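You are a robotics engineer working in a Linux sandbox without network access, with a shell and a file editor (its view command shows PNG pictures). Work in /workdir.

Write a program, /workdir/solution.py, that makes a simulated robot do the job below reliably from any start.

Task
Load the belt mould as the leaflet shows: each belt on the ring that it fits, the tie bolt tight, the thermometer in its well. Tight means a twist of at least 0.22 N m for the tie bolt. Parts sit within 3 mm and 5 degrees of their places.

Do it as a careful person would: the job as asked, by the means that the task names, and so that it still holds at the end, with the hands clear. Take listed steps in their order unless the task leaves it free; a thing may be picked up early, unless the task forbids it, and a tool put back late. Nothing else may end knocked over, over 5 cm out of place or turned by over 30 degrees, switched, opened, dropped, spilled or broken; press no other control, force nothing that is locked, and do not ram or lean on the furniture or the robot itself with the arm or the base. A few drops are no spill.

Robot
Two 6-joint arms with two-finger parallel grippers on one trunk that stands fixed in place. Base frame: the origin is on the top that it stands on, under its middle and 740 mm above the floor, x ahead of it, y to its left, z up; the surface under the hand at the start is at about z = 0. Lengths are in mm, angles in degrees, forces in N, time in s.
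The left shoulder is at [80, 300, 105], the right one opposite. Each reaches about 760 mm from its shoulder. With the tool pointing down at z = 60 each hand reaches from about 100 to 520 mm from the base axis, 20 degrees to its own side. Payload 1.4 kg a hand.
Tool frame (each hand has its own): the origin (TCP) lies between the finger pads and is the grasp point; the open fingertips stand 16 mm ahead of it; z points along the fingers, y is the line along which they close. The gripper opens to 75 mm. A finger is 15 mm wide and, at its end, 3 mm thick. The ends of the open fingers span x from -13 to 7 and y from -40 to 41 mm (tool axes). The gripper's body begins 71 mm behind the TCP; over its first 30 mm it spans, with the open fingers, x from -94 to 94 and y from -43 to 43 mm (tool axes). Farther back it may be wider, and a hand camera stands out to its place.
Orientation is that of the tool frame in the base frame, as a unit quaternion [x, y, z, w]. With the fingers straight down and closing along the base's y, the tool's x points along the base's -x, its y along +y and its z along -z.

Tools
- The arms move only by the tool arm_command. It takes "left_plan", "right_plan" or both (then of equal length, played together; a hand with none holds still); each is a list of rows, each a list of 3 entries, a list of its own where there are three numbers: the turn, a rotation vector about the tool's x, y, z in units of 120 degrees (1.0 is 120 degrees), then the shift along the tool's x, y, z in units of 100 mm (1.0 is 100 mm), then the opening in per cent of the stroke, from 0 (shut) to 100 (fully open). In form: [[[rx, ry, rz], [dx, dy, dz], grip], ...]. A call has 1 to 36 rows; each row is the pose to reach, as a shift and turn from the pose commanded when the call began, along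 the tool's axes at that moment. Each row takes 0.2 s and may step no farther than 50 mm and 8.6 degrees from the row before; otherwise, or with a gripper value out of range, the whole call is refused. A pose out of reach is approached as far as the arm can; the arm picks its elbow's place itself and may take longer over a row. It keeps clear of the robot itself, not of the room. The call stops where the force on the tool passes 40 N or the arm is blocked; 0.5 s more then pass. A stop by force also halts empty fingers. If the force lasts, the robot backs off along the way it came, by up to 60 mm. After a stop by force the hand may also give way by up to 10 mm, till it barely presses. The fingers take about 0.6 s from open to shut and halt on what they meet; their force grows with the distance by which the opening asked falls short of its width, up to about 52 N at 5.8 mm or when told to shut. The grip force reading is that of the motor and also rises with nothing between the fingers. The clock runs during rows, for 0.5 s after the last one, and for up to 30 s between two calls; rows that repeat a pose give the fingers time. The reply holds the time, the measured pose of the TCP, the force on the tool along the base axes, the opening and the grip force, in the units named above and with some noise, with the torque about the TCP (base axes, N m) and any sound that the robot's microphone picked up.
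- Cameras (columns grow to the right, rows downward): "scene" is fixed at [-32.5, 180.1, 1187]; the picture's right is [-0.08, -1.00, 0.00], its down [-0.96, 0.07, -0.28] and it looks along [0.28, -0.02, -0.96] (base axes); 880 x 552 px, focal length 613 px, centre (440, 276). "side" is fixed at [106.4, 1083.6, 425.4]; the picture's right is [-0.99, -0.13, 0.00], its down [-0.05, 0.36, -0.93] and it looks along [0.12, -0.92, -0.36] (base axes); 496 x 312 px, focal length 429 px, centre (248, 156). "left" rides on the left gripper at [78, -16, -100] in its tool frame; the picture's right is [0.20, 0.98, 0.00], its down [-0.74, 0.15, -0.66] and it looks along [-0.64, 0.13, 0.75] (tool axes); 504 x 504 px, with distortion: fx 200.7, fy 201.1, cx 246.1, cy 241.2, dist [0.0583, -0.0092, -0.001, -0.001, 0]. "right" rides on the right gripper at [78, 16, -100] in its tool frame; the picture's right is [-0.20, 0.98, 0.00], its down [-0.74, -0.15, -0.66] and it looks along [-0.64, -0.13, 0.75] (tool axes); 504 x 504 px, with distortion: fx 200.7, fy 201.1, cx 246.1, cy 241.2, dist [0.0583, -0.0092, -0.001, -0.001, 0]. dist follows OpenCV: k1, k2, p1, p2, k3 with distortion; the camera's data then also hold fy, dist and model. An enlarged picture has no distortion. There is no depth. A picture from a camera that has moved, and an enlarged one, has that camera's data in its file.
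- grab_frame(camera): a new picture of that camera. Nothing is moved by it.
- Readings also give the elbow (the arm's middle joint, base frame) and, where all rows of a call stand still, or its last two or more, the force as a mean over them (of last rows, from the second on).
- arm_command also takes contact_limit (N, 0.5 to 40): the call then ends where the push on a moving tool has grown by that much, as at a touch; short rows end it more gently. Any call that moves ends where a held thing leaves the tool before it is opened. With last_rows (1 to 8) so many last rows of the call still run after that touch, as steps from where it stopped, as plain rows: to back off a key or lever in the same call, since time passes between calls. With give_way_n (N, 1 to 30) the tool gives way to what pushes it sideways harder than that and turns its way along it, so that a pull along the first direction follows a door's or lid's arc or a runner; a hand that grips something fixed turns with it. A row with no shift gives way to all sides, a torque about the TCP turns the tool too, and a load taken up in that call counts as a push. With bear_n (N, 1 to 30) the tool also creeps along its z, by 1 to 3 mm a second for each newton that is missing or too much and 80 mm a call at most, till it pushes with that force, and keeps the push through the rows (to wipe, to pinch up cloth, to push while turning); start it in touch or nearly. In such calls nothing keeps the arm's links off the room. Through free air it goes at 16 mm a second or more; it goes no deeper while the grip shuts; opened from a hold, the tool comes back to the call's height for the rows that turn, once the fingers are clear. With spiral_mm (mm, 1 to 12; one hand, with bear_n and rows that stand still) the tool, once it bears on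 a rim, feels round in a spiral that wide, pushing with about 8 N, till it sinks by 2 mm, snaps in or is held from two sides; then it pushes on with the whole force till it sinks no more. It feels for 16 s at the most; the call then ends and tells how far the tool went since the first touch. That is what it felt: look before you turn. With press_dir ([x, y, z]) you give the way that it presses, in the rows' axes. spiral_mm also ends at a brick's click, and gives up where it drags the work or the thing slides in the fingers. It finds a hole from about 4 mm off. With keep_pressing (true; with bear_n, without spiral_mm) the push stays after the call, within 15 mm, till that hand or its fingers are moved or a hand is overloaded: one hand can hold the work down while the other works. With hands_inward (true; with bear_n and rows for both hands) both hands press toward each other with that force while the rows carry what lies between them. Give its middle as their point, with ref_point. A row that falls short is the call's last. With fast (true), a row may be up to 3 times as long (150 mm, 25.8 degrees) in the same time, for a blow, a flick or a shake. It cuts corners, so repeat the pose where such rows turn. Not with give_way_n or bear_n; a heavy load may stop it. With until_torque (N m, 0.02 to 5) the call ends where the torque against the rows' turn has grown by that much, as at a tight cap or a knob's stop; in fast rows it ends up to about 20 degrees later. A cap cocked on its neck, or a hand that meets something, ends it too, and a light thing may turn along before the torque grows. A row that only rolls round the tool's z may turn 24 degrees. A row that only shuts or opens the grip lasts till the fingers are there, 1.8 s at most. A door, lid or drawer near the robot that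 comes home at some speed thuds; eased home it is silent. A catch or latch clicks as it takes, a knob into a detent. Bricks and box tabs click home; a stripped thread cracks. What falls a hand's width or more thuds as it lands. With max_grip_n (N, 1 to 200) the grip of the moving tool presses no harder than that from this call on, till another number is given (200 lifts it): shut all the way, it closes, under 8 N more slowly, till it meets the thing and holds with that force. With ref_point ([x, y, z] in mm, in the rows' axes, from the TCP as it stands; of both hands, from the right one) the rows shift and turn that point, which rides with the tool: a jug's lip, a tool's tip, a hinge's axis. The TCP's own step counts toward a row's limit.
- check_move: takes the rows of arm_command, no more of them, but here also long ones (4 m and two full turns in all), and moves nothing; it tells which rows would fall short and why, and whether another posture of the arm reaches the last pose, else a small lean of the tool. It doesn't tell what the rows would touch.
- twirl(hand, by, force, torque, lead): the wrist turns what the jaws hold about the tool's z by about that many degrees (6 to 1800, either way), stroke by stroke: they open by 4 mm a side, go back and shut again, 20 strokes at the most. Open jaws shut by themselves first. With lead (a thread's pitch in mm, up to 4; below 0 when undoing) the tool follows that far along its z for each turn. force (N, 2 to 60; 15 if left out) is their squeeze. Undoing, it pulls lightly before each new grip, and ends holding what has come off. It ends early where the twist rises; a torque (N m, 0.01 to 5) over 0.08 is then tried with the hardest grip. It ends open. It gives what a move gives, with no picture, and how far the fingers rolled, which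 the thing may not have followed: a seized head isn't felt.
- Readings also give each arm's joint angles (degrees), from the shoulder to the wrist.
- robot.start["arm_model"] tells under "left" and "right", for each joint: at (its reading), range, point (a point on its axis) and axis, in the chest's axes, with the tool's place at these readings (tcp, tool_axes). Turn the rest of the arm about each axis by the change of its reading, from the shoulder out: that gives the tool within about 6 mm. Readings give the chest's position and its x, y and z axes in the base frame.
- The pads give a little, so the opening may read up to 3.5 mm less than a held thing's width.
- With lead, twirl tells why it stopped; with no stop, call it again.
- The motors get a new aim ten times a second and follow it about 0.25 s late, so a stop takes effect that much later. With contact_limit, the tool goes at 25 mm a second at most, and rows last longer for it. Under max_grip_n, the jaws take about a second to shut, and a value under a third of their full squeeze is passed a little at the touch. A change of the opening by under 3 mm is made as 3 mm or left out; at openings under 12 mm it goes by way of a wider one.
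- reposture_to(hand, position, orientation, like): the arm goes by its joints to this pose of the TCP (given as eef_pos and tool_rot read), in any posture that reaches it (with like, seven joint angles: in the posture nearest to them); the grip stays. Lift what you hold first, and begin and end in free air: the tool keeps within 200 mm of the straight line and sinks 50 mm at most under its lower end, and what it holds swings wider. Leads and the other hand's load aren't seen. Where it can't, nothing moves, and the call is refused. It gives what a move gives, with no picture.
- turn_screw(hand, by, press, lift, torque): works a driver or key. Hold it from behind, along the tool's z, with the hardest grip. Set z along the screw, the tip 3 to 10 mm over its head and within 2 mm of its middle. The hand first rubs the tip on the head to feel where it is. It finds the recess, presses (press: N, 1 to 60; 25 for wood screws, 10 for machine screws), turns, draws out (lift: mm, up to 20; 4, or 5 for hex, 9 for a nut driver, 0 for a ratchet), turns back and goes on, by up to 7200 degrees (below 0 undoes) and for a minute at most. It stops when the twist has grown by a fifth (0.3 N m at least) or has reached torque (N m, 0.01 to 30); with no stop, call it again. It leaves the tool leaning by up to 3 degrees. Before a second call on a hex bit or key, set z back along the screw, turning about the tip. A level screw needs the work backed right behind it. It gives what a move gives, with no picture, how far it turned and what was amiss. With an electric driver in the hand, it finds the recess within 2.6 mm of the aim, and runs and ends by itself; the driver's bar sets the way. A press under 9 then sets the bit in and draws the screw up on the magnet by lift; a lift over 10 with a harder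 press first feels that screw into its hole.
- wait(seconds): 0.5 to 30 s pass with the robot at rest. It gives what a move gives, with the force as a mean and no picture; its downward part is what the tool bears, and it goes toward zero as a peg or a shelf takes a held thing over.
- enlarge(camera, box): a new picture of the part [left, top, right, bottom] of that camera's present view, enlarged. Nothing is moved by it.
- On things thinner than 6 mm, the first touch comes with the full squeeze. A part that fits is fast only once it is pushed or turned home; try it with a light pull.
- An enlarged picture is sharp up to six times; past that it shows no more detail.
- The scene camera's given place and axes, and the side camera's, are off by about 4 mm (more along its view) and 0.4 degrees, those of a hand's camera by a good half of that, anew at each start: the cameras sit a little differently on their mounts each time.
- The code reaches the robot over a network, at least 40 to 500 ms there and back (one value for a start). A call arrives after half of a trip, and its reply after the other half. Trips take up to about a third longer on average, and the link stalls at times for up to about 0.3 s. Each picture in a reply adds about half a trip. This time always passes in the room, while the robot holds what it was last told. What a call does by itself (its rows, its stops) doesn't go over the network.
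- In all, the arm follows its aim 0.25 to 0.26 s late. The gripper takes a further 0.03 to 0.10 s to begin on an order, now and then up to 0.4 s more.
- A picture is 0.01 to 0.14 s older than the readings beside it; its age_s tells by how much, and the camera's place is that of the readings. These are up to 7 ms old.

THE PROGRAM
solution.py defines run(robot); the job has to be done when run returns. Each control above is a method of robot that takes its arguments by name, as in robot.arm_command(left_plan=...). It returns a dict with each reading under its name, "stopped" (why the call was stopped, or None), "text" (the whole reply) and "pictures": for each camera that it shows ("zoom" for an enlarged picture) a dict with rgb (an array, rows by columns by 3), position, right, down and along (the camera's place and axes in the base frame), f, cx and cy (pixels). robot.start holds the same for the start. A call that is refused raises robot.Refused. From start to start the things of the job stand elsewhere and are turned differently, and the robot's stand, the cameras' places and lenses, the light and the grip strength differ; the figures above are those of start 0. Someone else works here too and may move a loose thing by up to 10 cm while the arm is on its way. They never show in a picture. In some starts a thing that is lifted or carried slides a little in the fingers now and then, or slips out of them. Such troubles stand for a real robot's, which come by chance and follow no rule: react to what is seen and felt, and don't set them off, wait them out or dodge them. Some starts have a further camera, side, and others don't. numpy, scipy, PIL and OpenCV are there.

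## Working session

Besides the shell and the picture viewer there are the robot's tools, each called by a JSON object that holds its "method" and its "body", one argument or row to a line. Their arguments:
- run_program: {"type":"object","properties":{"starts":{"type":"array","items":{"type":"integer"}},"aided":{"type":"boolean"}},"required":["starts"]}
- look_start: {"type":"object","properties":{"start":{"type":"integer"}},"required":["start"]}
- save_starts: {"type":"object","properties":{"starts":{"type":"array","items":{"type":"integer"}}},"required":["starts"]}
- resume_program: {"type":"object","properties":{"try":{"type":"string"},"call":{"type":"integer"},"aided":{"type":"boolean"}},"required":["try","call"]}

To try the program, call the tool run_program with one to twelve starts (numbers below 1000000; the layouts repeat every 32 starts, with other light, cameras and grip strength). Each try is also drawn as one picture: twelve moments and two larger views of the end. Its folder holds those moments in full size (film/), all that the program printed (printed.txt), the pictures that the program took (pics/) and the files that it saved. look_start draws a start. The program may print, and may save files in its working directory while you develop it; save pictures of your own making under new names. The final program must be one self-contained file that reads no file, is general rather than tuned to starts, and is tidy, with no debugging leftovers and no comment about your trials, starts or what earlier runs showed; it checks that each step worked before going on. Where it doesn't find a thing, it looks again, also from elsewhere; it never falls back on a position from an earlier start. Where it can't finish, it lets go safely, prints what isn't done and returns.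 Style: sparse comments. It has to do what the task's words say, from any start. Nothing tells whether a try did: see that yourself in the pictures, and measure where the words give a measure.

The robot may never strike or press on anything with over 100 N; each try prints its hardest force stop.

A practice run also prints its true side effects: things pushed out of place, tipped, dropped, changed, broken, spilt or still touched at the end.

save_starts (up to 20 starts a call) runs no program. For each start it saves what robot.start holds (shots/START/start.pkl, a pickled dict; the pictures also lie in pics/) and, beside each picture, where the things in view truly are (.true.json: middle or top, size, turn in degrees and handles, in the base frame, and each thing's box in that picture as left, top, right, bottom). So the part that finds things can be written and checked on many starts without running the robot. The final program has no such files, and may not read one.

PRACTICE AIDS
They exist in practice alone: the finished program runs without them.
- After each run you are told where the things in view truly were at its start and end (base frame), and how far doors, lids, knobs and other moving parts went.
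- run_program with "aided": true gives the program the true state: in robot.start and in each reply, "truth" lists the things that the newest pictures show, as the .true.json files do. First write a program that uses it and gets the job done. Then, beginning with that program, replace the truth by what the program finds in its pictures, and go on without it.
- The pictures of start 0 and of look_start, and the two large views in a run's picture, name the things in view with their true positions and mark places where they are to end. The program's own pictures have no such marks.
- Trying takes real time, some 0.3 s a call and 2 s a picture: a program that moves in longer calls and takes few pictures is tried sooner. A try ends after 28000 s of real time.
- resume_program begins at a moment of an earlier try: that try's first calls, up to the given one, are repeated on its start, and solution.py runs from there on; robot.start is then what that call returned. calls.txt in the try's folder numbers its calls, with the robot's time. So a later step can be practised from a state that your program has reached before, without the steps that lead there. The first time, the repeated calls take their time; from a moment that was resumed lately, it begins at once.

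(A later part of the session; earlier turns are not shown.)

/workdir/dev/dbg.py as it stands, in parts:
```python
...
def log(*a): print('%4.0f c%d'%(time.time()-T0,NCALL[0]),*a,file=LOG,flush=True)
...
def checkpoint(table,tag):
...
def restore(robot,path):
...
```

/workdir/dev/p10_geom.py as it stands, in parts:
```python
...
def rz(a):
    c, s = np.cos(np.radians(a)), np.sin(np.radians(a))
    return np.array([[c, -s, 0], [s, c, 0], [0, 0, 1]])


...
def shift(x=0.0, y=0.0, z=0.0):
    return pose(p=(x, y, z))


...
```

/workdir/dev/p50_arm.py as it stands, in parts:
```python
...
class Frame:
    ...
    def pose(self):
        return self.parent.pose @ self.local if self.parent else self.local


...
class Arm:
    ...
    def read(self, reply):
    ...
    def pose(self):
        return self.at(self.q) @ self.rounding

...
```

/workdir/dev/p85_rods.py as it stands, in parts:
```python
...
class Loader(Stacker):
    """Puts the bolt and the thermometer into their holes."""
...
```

```bash
cd /workdir && grep -v " see " runs/025_start0/log.txt | cut -c1-220; grep "see.*bolt" runs/025_start0/log.txt; ./vv 025 400 3 305-330
```

```text
 166 c304 left [300.1  99.4 175.2] 312.89376458028926
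 178 c306   settle left 15 err [-1.4 -0.3 -0.5] 0.2 q [-39.   8.  88.  82.  -1.  -2.] F [1.1, -0.3, 0.3] w 74.9 dr [-0.  -0.   0.   0.  -0.1 -0.1]
 183 c308 bolt [300.1  99.4  14.2]
 187 c309   settle left 4 err [-0.   0.3 -0.6] 0.3 q [-39.   9.  92.  78.  -2.  -2.] F [0.6, 0.3, 1.3] w 74.9 dr [ 0.   0.   0.   0.  -0.1 -0.1]
 191 c311 bolt [300.1  99.4  14.2]
 198 c312   settle left 18 err [ 0.   1.2 -1. ] 0.1 q [-39.   8.  93.  77.  -2. -92.] F [-3.1, 2.6, -2.3] w 74.9 dr [ 0. -0.  0. -0. -0. -0.]
 204 c313   settle left 1 err [ 0.2 -0.6 -0.3] 0.2 q [-39.   8.  92.  77.  -1. -92.] F [0.1, -0.2, 0.5] w 74.9 dr [ 0.   0.   0.   0.  -0.  -0.1]
 209 c314   settle left 1 err [0.1 0.3 0.8] 0.3 q [-39.   8.  92.  77.  -1. -92.] F [-0.5, 0.2, -1.0] w 74.9 dr [0.  0.  0.  0.1 0.  0. ]
 214 c315   settle left 1 err [-1.1 -0.1  0.1] 0.2 q [-39.   8.  93.  77.  -1. -92.] F [-1.6, 0.7, -0.1] w 74.9 dr [-0. -0.  0.  0.  0.  0.]
 220 c316   settle left 1 err [-0.2  0.5  0.2] 0.2 q [-39.   8.  92.  77.  -1. -92.] F [-0.3, 0.8, 0.3] w 74.9 dr [-0.  -0.   0.   0.1  0.   0. ]
 225 c318 bolt [300.   99.4  14.2]
 233 c319   grip (0,) {'max_grip_n': 30} 34.1 25.9
 242 c321 bolt [300.   99.5  14.2]
 250 c322 turn [ 0.1 -0.1  0.1 -0.4 -0.   0.8] tau -0.04 -0.03 [-0.3, -0.4, -0.8] 34.1 None
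 258 c323 turn [ 0.1 -0.1  0.1 -0.3 -0.   0.8] tau -0.09 -0.00 [0.7, -2.1, 0.3] 34.1 None
 267 c324 turn [ 0.2 -0.2  0.1 -0.3 -0.2  0.6] tau -0.02 0.04 [-0.3, -1.5, -0.2] 34.1 None
 279 c325 turn [ 0.2 -0.2  0.1 -0.4 -0.3  0.5] tau -0.06 -0.04 [-0.2, -0.8, -0.6] 33.8 None
 289 c326 turn [ 0.3 -0.2  0.1 -0.3 -0.4  0.8] tau -0.02 -0.01 [-0.5, -1.6, 1.0] 33.8 None
 298 c327 turn [ 0.3 -0.2  0.  -0.4 -0.4  0.5] tau 0.05 0.05 [-0.7, -1.0, 0.1] 33.8 None
 306 c329 bolt [300.   99.5  14.2]
 306 c329 time_s: 926.9
left_eef_pos: [329.6, 131.1, 137.2]
left_tool_rot: [0.894, 0.447, -0.002, 0.016]
left_force: [-0.7, -1.0, 0.1]
left_wrist_torque: [-0.2, -0.51, -0.04]
left_gripper_width: 33.8
left_gripper_force: 30.9
left_joint angles: [39.5, 8.5, 0.0, 92.6, 77.4, 89.1, -87.3]
left_elbow: [104.9, 263.1, 365.9]
right_eef_pos: [145.3, -620.4, 387.8]
right_tool_rot: [0.478, 0.614, -0.38, 0.501]
right_force: [1.4, -0.7, -1.5]
right_wrist_torque: [-0.02, -0.05, 0.0]
right_gripper_width: 51.7
right_gripper_force: 0.0
right_joint angles: [-75.2, -27.7, 0.0, 97.2, 32.6, 90.0, 0.6]
right_elbow: [34.0, -200.9, 339.1]
left joints allow a turn about the tool's z of: [20.0, -220.0]
chest position: [0.0, 0.0, 104.9]
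chest axes: [[1.0, 0.0, 0.0], [0.0, 1.0, 0.0], [0.0, 0.0, 1.0]]
 310 c330   grip (55,) {} 54.9 0.0
 310 c330 checkpoint s1
 180 c307    see left bolt no sup 0.26 sh 0.55 moved [-0.5  0.4 -0. ] 0.2
 180 c307    see left bolt no sup 0.25 sh 0.55 moved [-0.8  0.4  0.5] 0.3
 188 c310    see left bolt no sup 0.38 sh 0.32 moved [ 0.1 -0.4 -0.1] 0.0
 189 c310    see left bolt no sup 0.31 sh 0.32 moved [-0.1 -0.4  0. ] 0.1
 222 c317    see left bolt no sup 0.22 sh 0.29 moved [1.  0.  2.5] 0.2
 222 c317    see left bolt no sup 0.22 sh 0.30 moved [ 1.6 -0.3  2.1] 0.3
 236 c320    see left bolt no sup 0.33 sh 0.27 moved [-0.5  0.4  0.4] 0.1
 236 c320    see left bolt no sup 0.30 sh 0.27 moved [-0.4  0.4 -0. ] 0.1
 301 c328    see left bolt no sup 0.30 sh 0.26 moved [ 0.  -0.1  0.7] 0.1
 302 c328    see left bolt no sup 0.28 sh 0.26 moved [-0.1  0.2  0.3] 0.0
```

View /workdir/m.png

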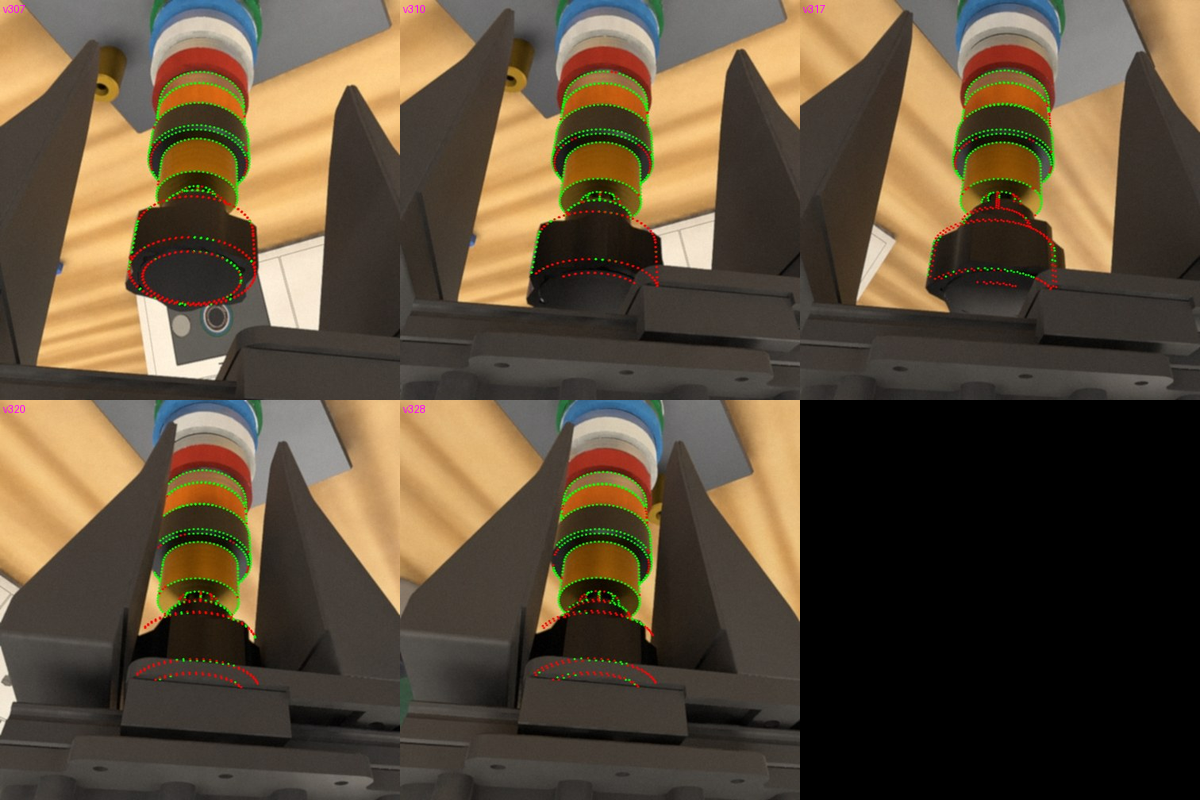

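```bash
cd /workdir && cat > dev/e9.py <<'E'

def tau(arm):
    F=np.array(arm.reply[arm.hand+'_force']);t=np.array(arm.reply[arm.hand+'_wrist_torque'])
    R=arm.told[:3,:3]
    return R[:,2]@(t+np.cross(R@[0.044,0,0],F)), R[:,2]@t
def run(robot):
    table=restore(robot,'/workdir/runs/025_start0/ck_s1.pkl');st=Loader(table)
    arm=table.arms['left']
    def rolls(angles,opening,sink=0,**o):
        rows=[]
        for a in angles:
            D=shift(-44,0,sink*a/(angles[-1] or 1))@pose(rz(a))@shift(44)
            rows.append([[0,0,a/120],(D[:3,3]/100).tolist(),opening/75*100])
        arm.read(arm.robot.arm_command(left_plan=rows,**o))
        log('roll',angles[-1],'q',arm.q,'tau %.2f %.2f'%tau(arm),arm.reply[arm.hand+'_force'],arm.width,arm.reply['stopped'],[k for k in arm.reply if k not in keys])
        return arm.reply['stopped']
    keys=set(arm.reply)
    for k in range(14):
        a=-92-arm.q[5]
        rolls(np.linspace(0,a,24)[1:],55)
        rolls([0],0,max_grip_n=30)
        if rolls(np.linspace(0,180,24)[1:],0,0.6,until_torque=0.1): break
        rolls([0],55)
    log(arm.reply['text'])
    for k in range(2):
        arm.read(arm.robot.wait(seconds=1));log('wait','q',arm.q,'tau %.2f %.2f'%tau(arm),arm.reply[arm.hand+'_force'])
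    log(arm.reply['text'])
    checkpoint(table,'s2')
E
./mk e9
```

```text
(no output)
```

{"method": "resume_program", "body": {
  "try": "025_start0",
  "call": 330
}}

```text
start 0: the program ran to its end; ended at 1005 s after 21 calls; force stops 0; side effects: mould bolt is still touched; picture: runs/026_start0/film.png
truly, at the start (base frame, mm): largest mould ring middle [167.0, 234.0, 13.0], turned -67.0 degrees; uncured belt middle [151.0, 83.0, 6.0], turned -8.0 degrees; large mould ring middle [423.0, 148.0, 13.0], turned -117.0 degrees; uncured belt middle [555.0, -265.0, 6.0], turned 108.0 degrees; medium mould ring middle [320.0, 329.0, 13.0], turned -162.0 degrees; uncured belt middle [462.0, -383.0, 6.0], turned 103.0 degrees; small mould ring middle [383.0, 523.0, 13.0], turned 25.0 degrees; uncured belt middle [411.0, 18.0, 6.0], turned 110.0 degrees; smallest mould ring middle [172.0, 412.0, 13.0], turned -86.0 degrees; uncured belt middle [321.0, -124.0, 6.0], turned 156.0 degrees; mould cover middle [476.0, 253.0, 10.0], turned 76.0 degrees; thrust collar middle [486.0, -29.0, 8.0], turned 46.0 degrees; dial thermometer middle [606.0, -382.0, 34.0], turned -117.0 degrees; tie bolt middle [301.0, -312.0, 12.0], turned 32.0 degrees; bolt holder middle [455.0, -230.0, 45.0], turned -90.0 degrees; mould base middle [305.0, 100.0, 24.0], turned -90.0 degrees
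truly, at the end (base frame, mm): largest mould ring middle [305.0, 100.0, 31.0], turned -115.0 degrees; uncured belt middle [305.0, 100.0, 32.0], turned 15.0 degrees; large mould ring middle [305.0, 99.0, 52.0], turned -140.0 degrees; uncured belt middle [305.0, 99.0, 53.0], turned 159.0 degrees; medium mould ring middle [305.0, 99.0, 73.0], turned 154.0 degrees; uncured belt middle [305.0, 99.0, 74.0], turned 164.0 degrees; small mould ring middle [305.0, 100.0, 94.0], turned -46.0 degrees; uncured belt middle [305.0, 100.0, 95.0], turned 88.0 degrees; smallest mould ring middle [305.0, 100.0, 115.0], turned 152.0 degrees; uncured belt middle [305.0, 100.0, 116.0], turned 174.0 degrees; mould cover middle [306.0, 100.0, 133.0], turned 47.0 degrees; thrust collar middle [306.0, 100.0, 145.0], turned 68.0 degrees; dial thermometer middle [606.0, -382.0, 34.0], turned -117.0 degrees; tie bolt middle [305.0, 100.0, 96.0], turned 8.0 degrees; mould base middle [305.0, 100.0, 24.0], turned -90.0 degrees; bolt holder middle [455.0, -230.0, 45.0], turned -90.0 degrees
```

```bash
cd /workdir && cut -c1-200 runs/026_start0/log.txt | grep -v "^right\|^chest\|elbow"
```

```text
 106 c331 roll -179.3 q [-39.6   8.4  92.6  77.1  -1.2 -91.4] tau -0.11 0.04 [2.9, -1.8, 0.6] 54.9 None []
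 109 c332 roll 0 q [-39.5   8.4  92.6  77.3  -1.3 -91.6] tau -0.15 -0.05 [1.8, -1.3, 2.0] 33.8 None []
 132 c333 roll 180.0 q [-39.5   8.4  92.8  77.1  -0.6  88.1] tau -0.03 0.04 [-1.9, 0.3, 0.0] 33.8 None []
 135 c334 roll 0 q [-39.5   8.4  92.9  77.1  -0.6  88.1] tau 0.03 -0.05 [1.0, -1.5, 0.5] 54.9 None []
 140 c335 roll -180.1 q [-39.4   8.4  92.8  77.1  -1.1 -91.2] tau 0.07 0.00 [-1.6, 0.5, -2.3] 54.9 None []
 144 c336 roll 0 q [-39.3   8.4  92.8  77.1  -1.1 -91.2] tau 0.04 0.04 [-0.2, -0.3, 0.3] 33.8 None []
 171 c337 roll 180.0 q [-39.7   8.4  93.   77.   -0.7  87.1] tau -0.02 0.07 [-1.3, 1.5, -0.2] 33.8 None []
 175 c338 roll 0 q [-39.6   8.4  93.   77.   -0.7  87.8] tau -0.11 -0.04 [-1.2, 1.1, -0.3] 54.9 None []
 180 c339 roll -179.8 q [-39.3   8.3  93.1  76.7  -1.3 -91.2] tau -0.02 0.06 [1.0, -1.6, 0.5] 54.9 None []
 184 c340 roll 0 q [-39.3   8.3  93.1  76.9  -1.3 -91.4] tau -0.24 -0.07 [3.1, -2.4, 3.0] 33.8 None []
 213 c341 roll 180.0 q [-39.5   8.4  93.2  76.8  -0.7  87.9] tau -0.11 0.04 [-2.9, 1.9, 0.1] 33.8 None []
 216 c342 roll 0 q [-39.5   8.4  93.2  76.8  -0.6  88. ] tau -0.10 -0.03 [-1.5, 0.6, -1.1] 54.9 None []
 221 c343 roll -180.0 q [-39.2   8.4  93.2  76.5  -1.2 -91. ] tau -0.05 0.05 [1.8, -1.3, 1.0] 54.9 None []
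 227 c344 roll 0 q [-39.3   8.3  93.2  76.7  -1.2 -91.3] tau -0.12 0.06 [3.2, -2.3, 2.2] 33.8 None []
 265 c345 roll 180.0 q [-39.5   8.4  93.3  76.7  -0.8  87.9] tau 0.08 0.05 [0.0, -1.1, 0.0] 33.8 None []
 270 c346 roll 0 q [-39.4   8.5  93.3  76.7  -0.9  88.3] tau -0.14 -0.03 [-2.4, 0.8, -1.7] 54.6 None []
 277 c347 roll -180.3 q [-39.5   8.4  93.3  76.3  -1.1 -91.5] tau -0.12 0.07 [3.5, -2.4, 1.3] 54.6 None []
 283 c348 roll 0 q [-39.3   8.4  93.4  76.6  -1.2 -91.6] tau -0.14 0.03 [2.5, -2.9, 1.5] 33.8 None []
 292 c349 roll 180.0 q [-39.4   8.4  93.4  76.6  -1.2 -75.3] tau 0.07 0.06 [-0.1, 0.3, -0.5] 33.8 stopped in row 3 (left hand): the torque grew by the amount asked; the commanded pose is now the measu
 292 c349 time_s: 1000.8
left_eef_pos: [267.4, 70.2, 135.2]
left_tool_rot: [-0.308, 0.951, -0.017, -0.002]
left_force: [-0.1, 0.3, -0.5]
left_wrist_torque: [-0.06, -0.02, -0.06]
left_gripper_width: 33.8
left_gripper_force: 30.5
left_joint angles: [39.4, 8.4, 0.0, 93.4, 76.6, 88.8, 75.3]
left joints allow a turn about the tool's z of: [200.0, -40.0]
stopped in row 3 (left hand): the torque grew by the amount asked; the commanded pose is now the measured one
 302 c350 wait q [-39.4   8.4  93.4  76.6  -1.2 -75.3] tau 0.11 0.11 [-0.4, -0.2, 0.7]
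 311 c351 wait q [-39.4   8.4  93.4  76.6  -1.2 -75.3] tau 0.04 0.03 [-0.8, -0.4, 0.3]
 311 c351 time_s: 1004.5
left_eef_pos: [267.4, 70.2, 135.1]
left_tool_rot: [-0.308, 0.951, -0.017, -0.002]
left_force: [-0.8, -0.4, 0.3]
left_mean force: [-0.14, -0.15, -0.43]
left_wrist_torque: [0.03, -0.02, -0.03]
left_gripper_width: 33.8
left_gripper_force: 30.2
left_joint angles: [39.4, 8.4, 0.0, 93.4, 76.6, 88.8, 75.3]
 311 c351 checkpoint s2
```

```bash
cd /workdir && cat > dev/e9.py <<'E'

def tau(arm):
    F=np.array(arm.reply[arm.hand+'_force']);t=np.array(arm.reply[arm.hand+'_wrist_torque'])
    R=arm.told[:3,:3]
    return R[:,2]@(t+np.cross(R@[0.044,0,0],F)), R[:,2]@t
def run(robot):
    table=restore(robot,'/workdir/runs/026_start0/ck_s2.pkl');st=Loader(table)
    arm=table.arms['left']
    def rolls(angles,opening,sink=0,**o):
        rows=[]
        for a in angles:
            D=shift(-44,0,sink*a/(angles[-1] or 1))@pose(rz(a))@shift(44)
            rows.append([[0,0,a/120],(D[:3,3]/100).tolist(),opening/75*100])
        arm.read(arm.robot.arm_command(left_plan=rows,**o))
        log('roll',angles[-1],'q',arm.q,'tau %.2f %.2f'%tau(arm),arm.reply[arm.hand+'_force'],arm.width,'t',arm.reply['time_s'],arm.reply['stopped'],[(k,arm.reply[k]) for k in arm.reply if k not in keys])
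        return arm.reply['stopped']
    keys=set(arm.reply)
    for k in range(8):
        rolls([0],55)
        a=-92-arm.q[5]
        rolls(np.linspace(0,a,24)[1:],55)
        rolls([0],0,max_grip_n=30)
        if rolls(np.linspace(0,180,37)[1:],0,0.6,until_torque=0.2): break
    checkpoint(table,'s3')
    for k in range(14):
        rolls([2],0)
E
./mk e9
```

```text
(no output)
```

{"method": "resume_program", "body": {
  "try": "026_start0",
  "call": 351
}}

```text
start 0: the program ran to its end; ended at 1080 s after 30 calls; force stops 0; side effects: mould bolt is still touched; picture: runs/027_start0/film.png
truly, at the start (base frame, mm): largest mould ring middle [167.0, 234.0, 13.0], turned -67.0 degrees; uncured belt middle [151.0, 83.0, 6.0], turned -8.0 degrees; large mould ring middle [423.0, 148.0, 13.0], turned -117.0 degrees; uncured belt middle [555.0, -265.0, 6.0], turned 108.0 degrees; medium mould ring middle [320.0, 329.0, 13.0], turned -162.0 degrees; uncured belt middle [462.0, -383.0, 6.0], turned 103.0 degrees; small mould ring middle [383.0, 523.0, 13.0], turned 25.0 degrees; uncured belt middle [411.0, 18.0, 6.0], turned 110.0 degrees; smallest mould ring middle [172.0, 412.0, 13.0], turned -86.0 degrees; uncured belt middle [321.0, -124.0, 6.0], turned 156.0 degrees; mould cover middle [476.0, 253.0, 10.0], turned 76.0 degrees; thrust collar middle [486.0, -29.0, 8.0], turned 46.0 degrees; dial thermometer middle [606.0, -382.0, 34.0], turned -117.0 degrees; tie bolt middle [301.0, -312.0, 12.0], turned 32.0 degrees; bolt holder middle [455.0, -230.0, 45.0], turned -90.0 degrees; mould base middle [305.0, 100.0, 24.0], turned -90.0 degrees
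truly, at the end (base frame, mm): largest mould ring middle [305.0, 100.0, 31.0], turned -116.0 degrees; uncured belt middle [305.0, 100.0, 32.0], turned 15.0 degrees; large mould ring middle [305.0, 99.0, 52.0], turned -140.0 degrees; uncured belt middle [306.0, 99.0, 53.0], turned 159.0 degrees; medium mould ring middle [305.0, 99.0, 73.0], turned 154.0 degrees; uncured belt middle [305.0, 99.0, 74.0], turned 164.0 degrees; small mould ring middle [305.0, 100.0, 94.0], turned -46.0 degrees; uncured belt middle [305.0, 100.0, 95.0], turned 88.0 degrees; smallest mould ring middle [305.0, 100.0, 115.0], turned 152.0 degrees; uncured belt middle [305.0, 100.0, 116.0], turned 174.0 degrees; mould cover middle [306.0, 100.0, 132.0], turned 46.0 degrees; thrust collar middle [306.0, 100.0, 145.0], turned 67.0 degrees; dial thermometer middle [606.0, -382.0, 34.0], turned -117.0 degrees; tie bolt middle [305.0, 100.0, 94.0], turned 155.0 degrees; mould base middle [305.0, 100.0, 24.0], turned -90.0 degrees; leaflet middle [651.0, 82.0, 133.0], turned -91.0 degrees
```

```bash
cd /workdir && cut -c1-200 runs/027_start0/log.txt | sed 's/stopped in row/STOP/; s/the torque grew.*//' 
```

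```text
 223 c352 roll 0 q [-39.3   8.4  93.4  76.6  -1.2 -75.4] tau 0.02 0.03 [-0.2, -0.3, -0.5] 54.6 t 1005.8 None [("left joints allow a turn about the tool's z of", [200.0, -40.0])]
 229 c353 roll -16.599999999999994 q [-39.5   8.4  93.4  76.6  -1.2 -92. ] tau 0.09 0.02 [-1.5, 0.5, 0.0] 54.6 t 1011.2 None [("left joints allow a turn about the tool's z of", [220.0, -20.0])]
 234 c354 roll 0 q [-39.4   8.4  93.4  76.6  -1.2 -92.2] tau 0.04 -0.07 [-1.6, 2.0, 0.3] 33.0 t 1013.3 None [("left joints allow a turn about the tool's z of", [220.0, -20.0])]
 272 c355 roll 180.0 q [-39.4   8.4  93.6  76.5  -0.8  87. ] tau -0.08 -0.01 [-1.5, 0.9, -0.3] 33.0 t 1021.3 None [("left joints allow a turn about the tool's z of", [20.0, -220.0])]
 275 c356 roll 0 q [-39.5   8.4  93.6  76.4  -0.8  87.1] tau 0.01 -0.04 [0.6, -1.1, -0.6] 54.9 t 1022.6 None [("left joints allow a turn about the tool's z of", [20.0, -220.0])]
 280 c357 roll -179.1 q [-39.4   8.4  93.6  76.5  -0.9 -91. ] tau 0.05 0.03 [0.1, 1.0, 0.5] 54.9 t 1028.0 None [("left joints allow a turn about the tool's z of", [220.0, -20.0])]
 282 c358 roll 0 q [-39.4   8.4  93.6  76.4  -1.1 -91. ] tau -0.08 -0.05 [1.0, 0.0, -0.4] 33.0 t 1030.0 None [("left joints allow a turn about the tool's z of", [220.0, -20.0])]
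 317 c359 roll 180.0 q [-39.5   8.4  93.8  76.2  -0.9  88.2] tau 0.12 0.05 [0.5, -2.0, 0.8] 33.0 t 1038.0 None [("left joints allow a turn about the tool's z of", [20.0, -220.0])]
 321 c360 roll 0 q [-39.6   8.4  93.8  76.2  -0.8  88.4] tau -0.06 -0.06 [-0.6, -0.6, -0.2] 55.1 t 1039.2 None [("left joints allow a turn about the tool's z of", [20.0, -220.0])]
 328 c361 roll -180.4 q [-39.6   8.4  93.8  76.1  -1.  -91.5] tau 0.05 0.02 [-0.8, 0.3, -0.3] 55.1 t 1044.8 None [("left joints allow a turn about the tool's z of", [220.0, -20.0])]
 333 c362 roll 0 q [-39.4   8.4  93.8  76.2  -1.  -91.9] tau -0.04 -0.02 [0.2, -0.4, -0.2] 33.0 t 1046.9 None [("left joints allow a turn about the tool's z of", [220.0, -20.0])]
 378 c363 roll 180.0 q [-39.5   8.5  93.9  76.1  -0.8  86.8] tau -0.25 -0.16 [-2.6, -0.2, -0.1] 33.0 t 1054.9 None [("left joints allow a turn about the tool's z of", [20.0, -220.0])]
 383 c364 roll 0 q [-39.5   8.5  93.9  76.1  -0.8  87.9] tau -0.07 -0.03 [-1.1, 0.1, -0.4] 54.9 t 1056.2 None [("left joints allow a turn about the tool's z of", [20.0, -220.0])]
 391 c365 roll -179.9 q [-39.5   8.5  93.9  76.   -1.1 -91.5] tau 0.01 0.05 [0.6, -0.8, -0.2] 54.9 t 1061.6 None [("left joints allow a turn about the tool's z of", [220.0, -20.0])]
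 395 c366 roll 0 q [-39.5   8.5  93.9  76.2  -1.2 -91.6] tau 0.11 0.00 [-2.5, 1.0, 0.0] 33.0 t 1063.5 None [("left joints allow a turn about the tool's z of", [220.0, -20.0])]
 406 c367 roll 180.0 q [-39.4   8.5  93.9  76.2  -1.2 -81.5] tau 0.13 0.07 [-1.3, 0.8, -0.4] 33.0 t 1065.2 STOP 3 (left hand): 
 406 c367 checkpoint s3
 410 c368 roll 2 q [-39.5   8.5  93.9  76.2  -1.2 -81.3] tau -0.13 -0.06 [0.9, -1.2, 0.5] 33.0 t 1066.3 None [("left joints allow a turn about the tool's z of", [210.0, -30.0])]
 415 c369 roll 2 q [-39.5   8.5  93.9  76.2  -1.2 -80.3] tau -0.28 -0.30 [-1.1, -0.5, 0.2] 33.0 t 1067.3 None [("left joints allow a turn about the tool's z of", [210.0, -30.0])]
 419 c370 roll 2 q [-39.4   8.5  93.9  76.2  -1.2 -78.4] tau -0.29 -0.31 [-1.8, -1.1, -0.5] 33.0 t 1068.4 None [("left joints allow a turn about the tool's z of", [200.0, -40.0])]
 424 c371 roll 2 q [-39.4   8.5  93.9  76.2  -1.2 -76.3] tau -0.25 -0.34 [-2.0, 0.9, 0.1] 33.0 t 1069.5 None [("left joints allow a turn about the tool's z of", [200.0, -40.0])]
 428 c372 roll 2 q [-39.4   8.5  93.9  76.2  -1.2 -74.4] tau -0.27 -0.35 [-2.6, 0.4, 0.1] 33.0 t 1070.6 None [("left joints allow a turn about the tool's z of", [200.0, -40.0])]
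 433 c373 roll 2 q [-39.4   8.5  93.9  76.2  -1.2 -72.4] tau -0.33 -0.35 [-1.8, -0.7, -0.2] 33.0 t 1071.6 None [("left joints allow a turn about the tool's z of", [200.0, -40.0])]
 438 c374 roll 2 q [-39.4   8.5  93.9  76.2  -1.2 -70.7] tau -0.39 -0.36 [-1.0, -1.4, 1.0] 33.0 t 1072.7 None [("left joints allow a turn about the tool's z of", [200.0, -40.0])]
 443 c375 roll 2 q [-39.4   8.5  93.9  76.3  -1.2 -69. ] tau -0.30 -0.38 [-1.9, 0.9, -0.1] 33.0 t 1073.7 None [("left joints allow a turn about the tool's z of", [190.0, -50.0])]
 449 c376 roll 2 q [-39.3   8.5  93.9  76.2  -1.3 -67. ] tau -0.40 -0.45 [-2.3, 0.0, 0.3] 33.0 t 1074.8 None [("left joints allow a turn about the tool's z of", [190.0, -50.0])]
 456 c377 roll 2 q [-39.5   8.5  93.9  76.2  -1.2 -65.2] tau -0.41 -0.40 [-0.6, -0.6, 0.6] 33.0 t 1075.8 None [("left joints allow a turn about the tool's z of", [190.0, -50.0])]
 463 c378 roll 2 q [-39.4   8.5  93.9  76.2  -1.3 -63.3] tau -0.42 -0.44 [-2.0, -0.5, 0.6] 33.0 t 1076.9 None [("left joints allow a turn about the tool's z of", [190.0, -50.0])]
 468 c379 roll 2 q [-39.4   8.5  93.9  76.3  -1.3 -61.4] tau -0.40 -0.43 [-3.0, -0.5, -0.2] 33.0 t 1078.0 None [("left joints allow a turn about the tool's z of", [190.0, -60.0])]
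 473 c380 roll 2 q [-39.5   8.5  93.9  76.2  -1.3 -59.5] tau -0.43 -0.45 [-1.1, 0.0, -0.3] 33.0 t 1079.0 None [("left joints allow a turn about the tool's z of", [180.0, -60.0])]
 477 c381 roll 2 q [-39.4   8.5  93.9  76.3  -1.3 -57.5] tau -0.45 -0.45 [-1.4, -0.6, 0.8] 33.3 t 1080.1 None [("left joints allow a turn about the tool's z of", [180.0, -60.0])]
```

```bash
cd /workdir && cat > dev/e9.py <<'E'

def tau(arm):
    F=np.array(arm.reply[arm.hand+'_force']);t=np.array(arm.reply[arm.hand+'_wrist_torque'])
    R=arm.told[:3,:3]
    return R[:,2]@(t+np.cross(R@[0.044,0,0],F)), R[:,2]@t
def run(robot):
    table=restore(robot,'/workdir/runs/027_start0/ck_s3.pkl');st=Loader(table)
    arm=table.arms['left']
    def rolls(angles,opening,sink=0,**o):
        rows=[[[0,0,a/120],[0,0,0],opening/75*100] for a in angles]
        arm.read(arm.robot.arm_command(left_plan=rows,ref_point=[-44,0,0],**o))
        log('roll',angles[-1],'q',arm.q,'tau %.2f %.2f'%tau(arm),arm.reply[arm.hand+'_force'],arm.width,'t',arm.reply['time_s'],arm.reply['stopped'],[(k,arm.reply[k]) for k in arm.reply if k not in keys and 'allow' not in k])
        return arm.reply['stopped']
    keys=set(arm.reply)
    for k in range(9):
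        rolls([7,15],0)
    rolls([0],55)
    try: rolls([-23,-46,-69],55)
    except robot.Refused as e: log(e)
    try: rolls([-25,-50,-75],55,fast=True)
    except robot.Refused as e: log(e)
E
./mk e9
```

```text
(no output)
```

{"method": "resume_program", "body": {
  "try": "027_start0",
  "call": 381
}}

```text
start 0: the program ran to its end; ended at 1097 s after 12 calls; force stops 0; side effects: none; picture: runs/028_start0/film.png
truly, at the start (base frame, mm): largest mould ring middle [167.0, 234.0, 13.0], turned -67.0 degrees; uncured belt middle [151.0, 83.0, 6.0], turned -8.0 degrees; large mould ring middle [423.0, 148.0, 13.0], turned -117.0 degrees; uncured belt middle [555.0, -265.0, 6.0], turned 108.0 degrees; medium mould ring middle [320.0, 329.0, 13.0], turned -162.0 degrees; uncured belt middle [462.0, -383.0, 6.0], turned 103.0 degrees; small mould ring middle [383.0, 523.0, 13.0], turned 25.0 degrees; uncured belt middle [411.0, 18.0, 6.0], turned 110.0 degrees; smallest mould ring middle [172.0, 412.0, 13.0], turned -86.0 degrees; uncured belt middle [321.0, -124.0, 6.0], turned 156.0 degrees; mould cover middle [476.0, 253.0, 10.0], turned 76.0 degrees; thrust collar middle [486.0, -29.0, 8.0], turned 46.0 degrees; dial thermometer middle [606.0, -382.0, 34.0], turned -117.0 degrees; tie bolt middle [301.0, -312.0, 12.0], turned 32.0 degrees; bolt holder middle [455.0, -230.0, 45.0], turned -90.0 degrees; mould base middle [305.0, 100.0, 24.0], turned -90.0 degrees
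truly, at the end (base frame, mm): largest mould ring middle [305.0, 101.0, 31.0], turned -122.0 degrees; uncured belt middle [305.0, 101.0, 32.0], turned 8.0 degrees; large mould ring middle [305.0, 100.0, 52.0], turned -147.0 degrees; uncured belt middle [305.0, 100.0, 53.0], turned 152.0 degrees; medium mould ring middle [305.0, 100.0, 73.0], turned 147.0 degrees; uncured belt middle [305.0, 100.0, 74.0], turned 157.0 degrees; small mould ring middle [305.0, 101.0, 94.0], turned -53.0 degrees; uncured belt middle [305.0, 101.0, 95.0], turned 81.0 degrees; smallest mould ring middle [305.0, 101.0, 115.0], turned 145.0 degrees; uncured belt middle [306.0, 101.0, 116.0], turned 167.0 degrees; mould cover middle [306.0, 101.0, 132.0], turned 39.0 degrees; thrust collar middle [306.0, 101.0, 145.0], turned 60.0 degrees; dial thermometer middle [606.0, -382.0, 34.0], turned -117.0 degrees; tie bolt middle [305.0, 101.0, 94.0], turned 99.0 degrees; mould base middle [305.0, 101.0, 24.0], turned -97.0 degrees; leaflet middle [651.0, 82.0, 133.0], turned -91.0 degrees
```

```bash
cd /workdir && cut -c1-250 runs/028_start0/log.txt
```

```text
 253 c368 roll 15 q [-39.5   8.6  93.9  76.2  -1.2 -43.4] tau -0.54 -0.56 [-2.0, 0.2, -0.3] 33.3 t 1081.3 None []
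 259 c369 roll 15 q [-39.4   8.6  93.9  76.2  -1.2 -29.1] tau -0.90 -0.79 [-1.2, -2.3, 0.2] 33.3 t 1082.6 None []
 265 c370 roll 15 q [-39.4   8.6  93.9  75.9  -1.4 -13.5] tau -0.65 -0.58 [-2.1, -0.6, 0.5] 33.8 t 1083.8 None []
 271 c371 roll 15 q [-39.2   8.6  93.9  75.5  -1.7   1.5] tau -0.70 -0.61 [-0.2, -2.5, 0.9] 32.8 t 1085.6 None []
 276 c372 roll 15 q [-39.4   8.6  93.9  75.6  -1.8  15. ] tau -0.91 -0.80 [-1.3, -2.8, 0.1] 33.0 t 1086.8 None []
 283 c373 roll 15 q [-39.3   8.7  93.9  75.9  -2.1  31.2] tau -0.77 -0.66 [-2.7, 0.0, -0.2] 33.8 t 1088.6 None []
 288 c374 roll 15 q [-39.4   8.8  93.8  76.2  -1.9  46.7] tau -0.59 -0.55 [-1.0, 1.1, -0.1] 32.5 t 1090.3 None []
 295 c375 roll 15 q [-39.4   8.8  93.8  76.3  -1.9  59.8] tau -0.88 -0.80 [-1.9, 0.4, -0.2] 33.3 t 1092.2 None []
 299 c376 roll 15 q [-39.3   8.8  93.8  76.4  -1.9  76.5] tau -0.63 -0.64 [0.2, 0.2, -1.3] 33.3 t 1093.5 None []
 303 c377 roll 0 q [-39.3   8.8  93.8  76.5  -1.9  80. ] tau -0.07 -0.05 [-0.1, 0.9, -0.6] 55.4 t 1094.7 None [('left_mean force', [-0.27, -0.01, -0.9]), ('right_mean force', [0.15, -0.3, 0.18])]
 303 c378 row 1 steps farther than a row can; nothing moved
 304 c379 roll -75 q [-39.3   8.8  93.8  76.3  -1.7   6. ] tau 0.06 0.04 [1.3, -0.5, 0.8] 55.4 t 1096.5 None []
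```

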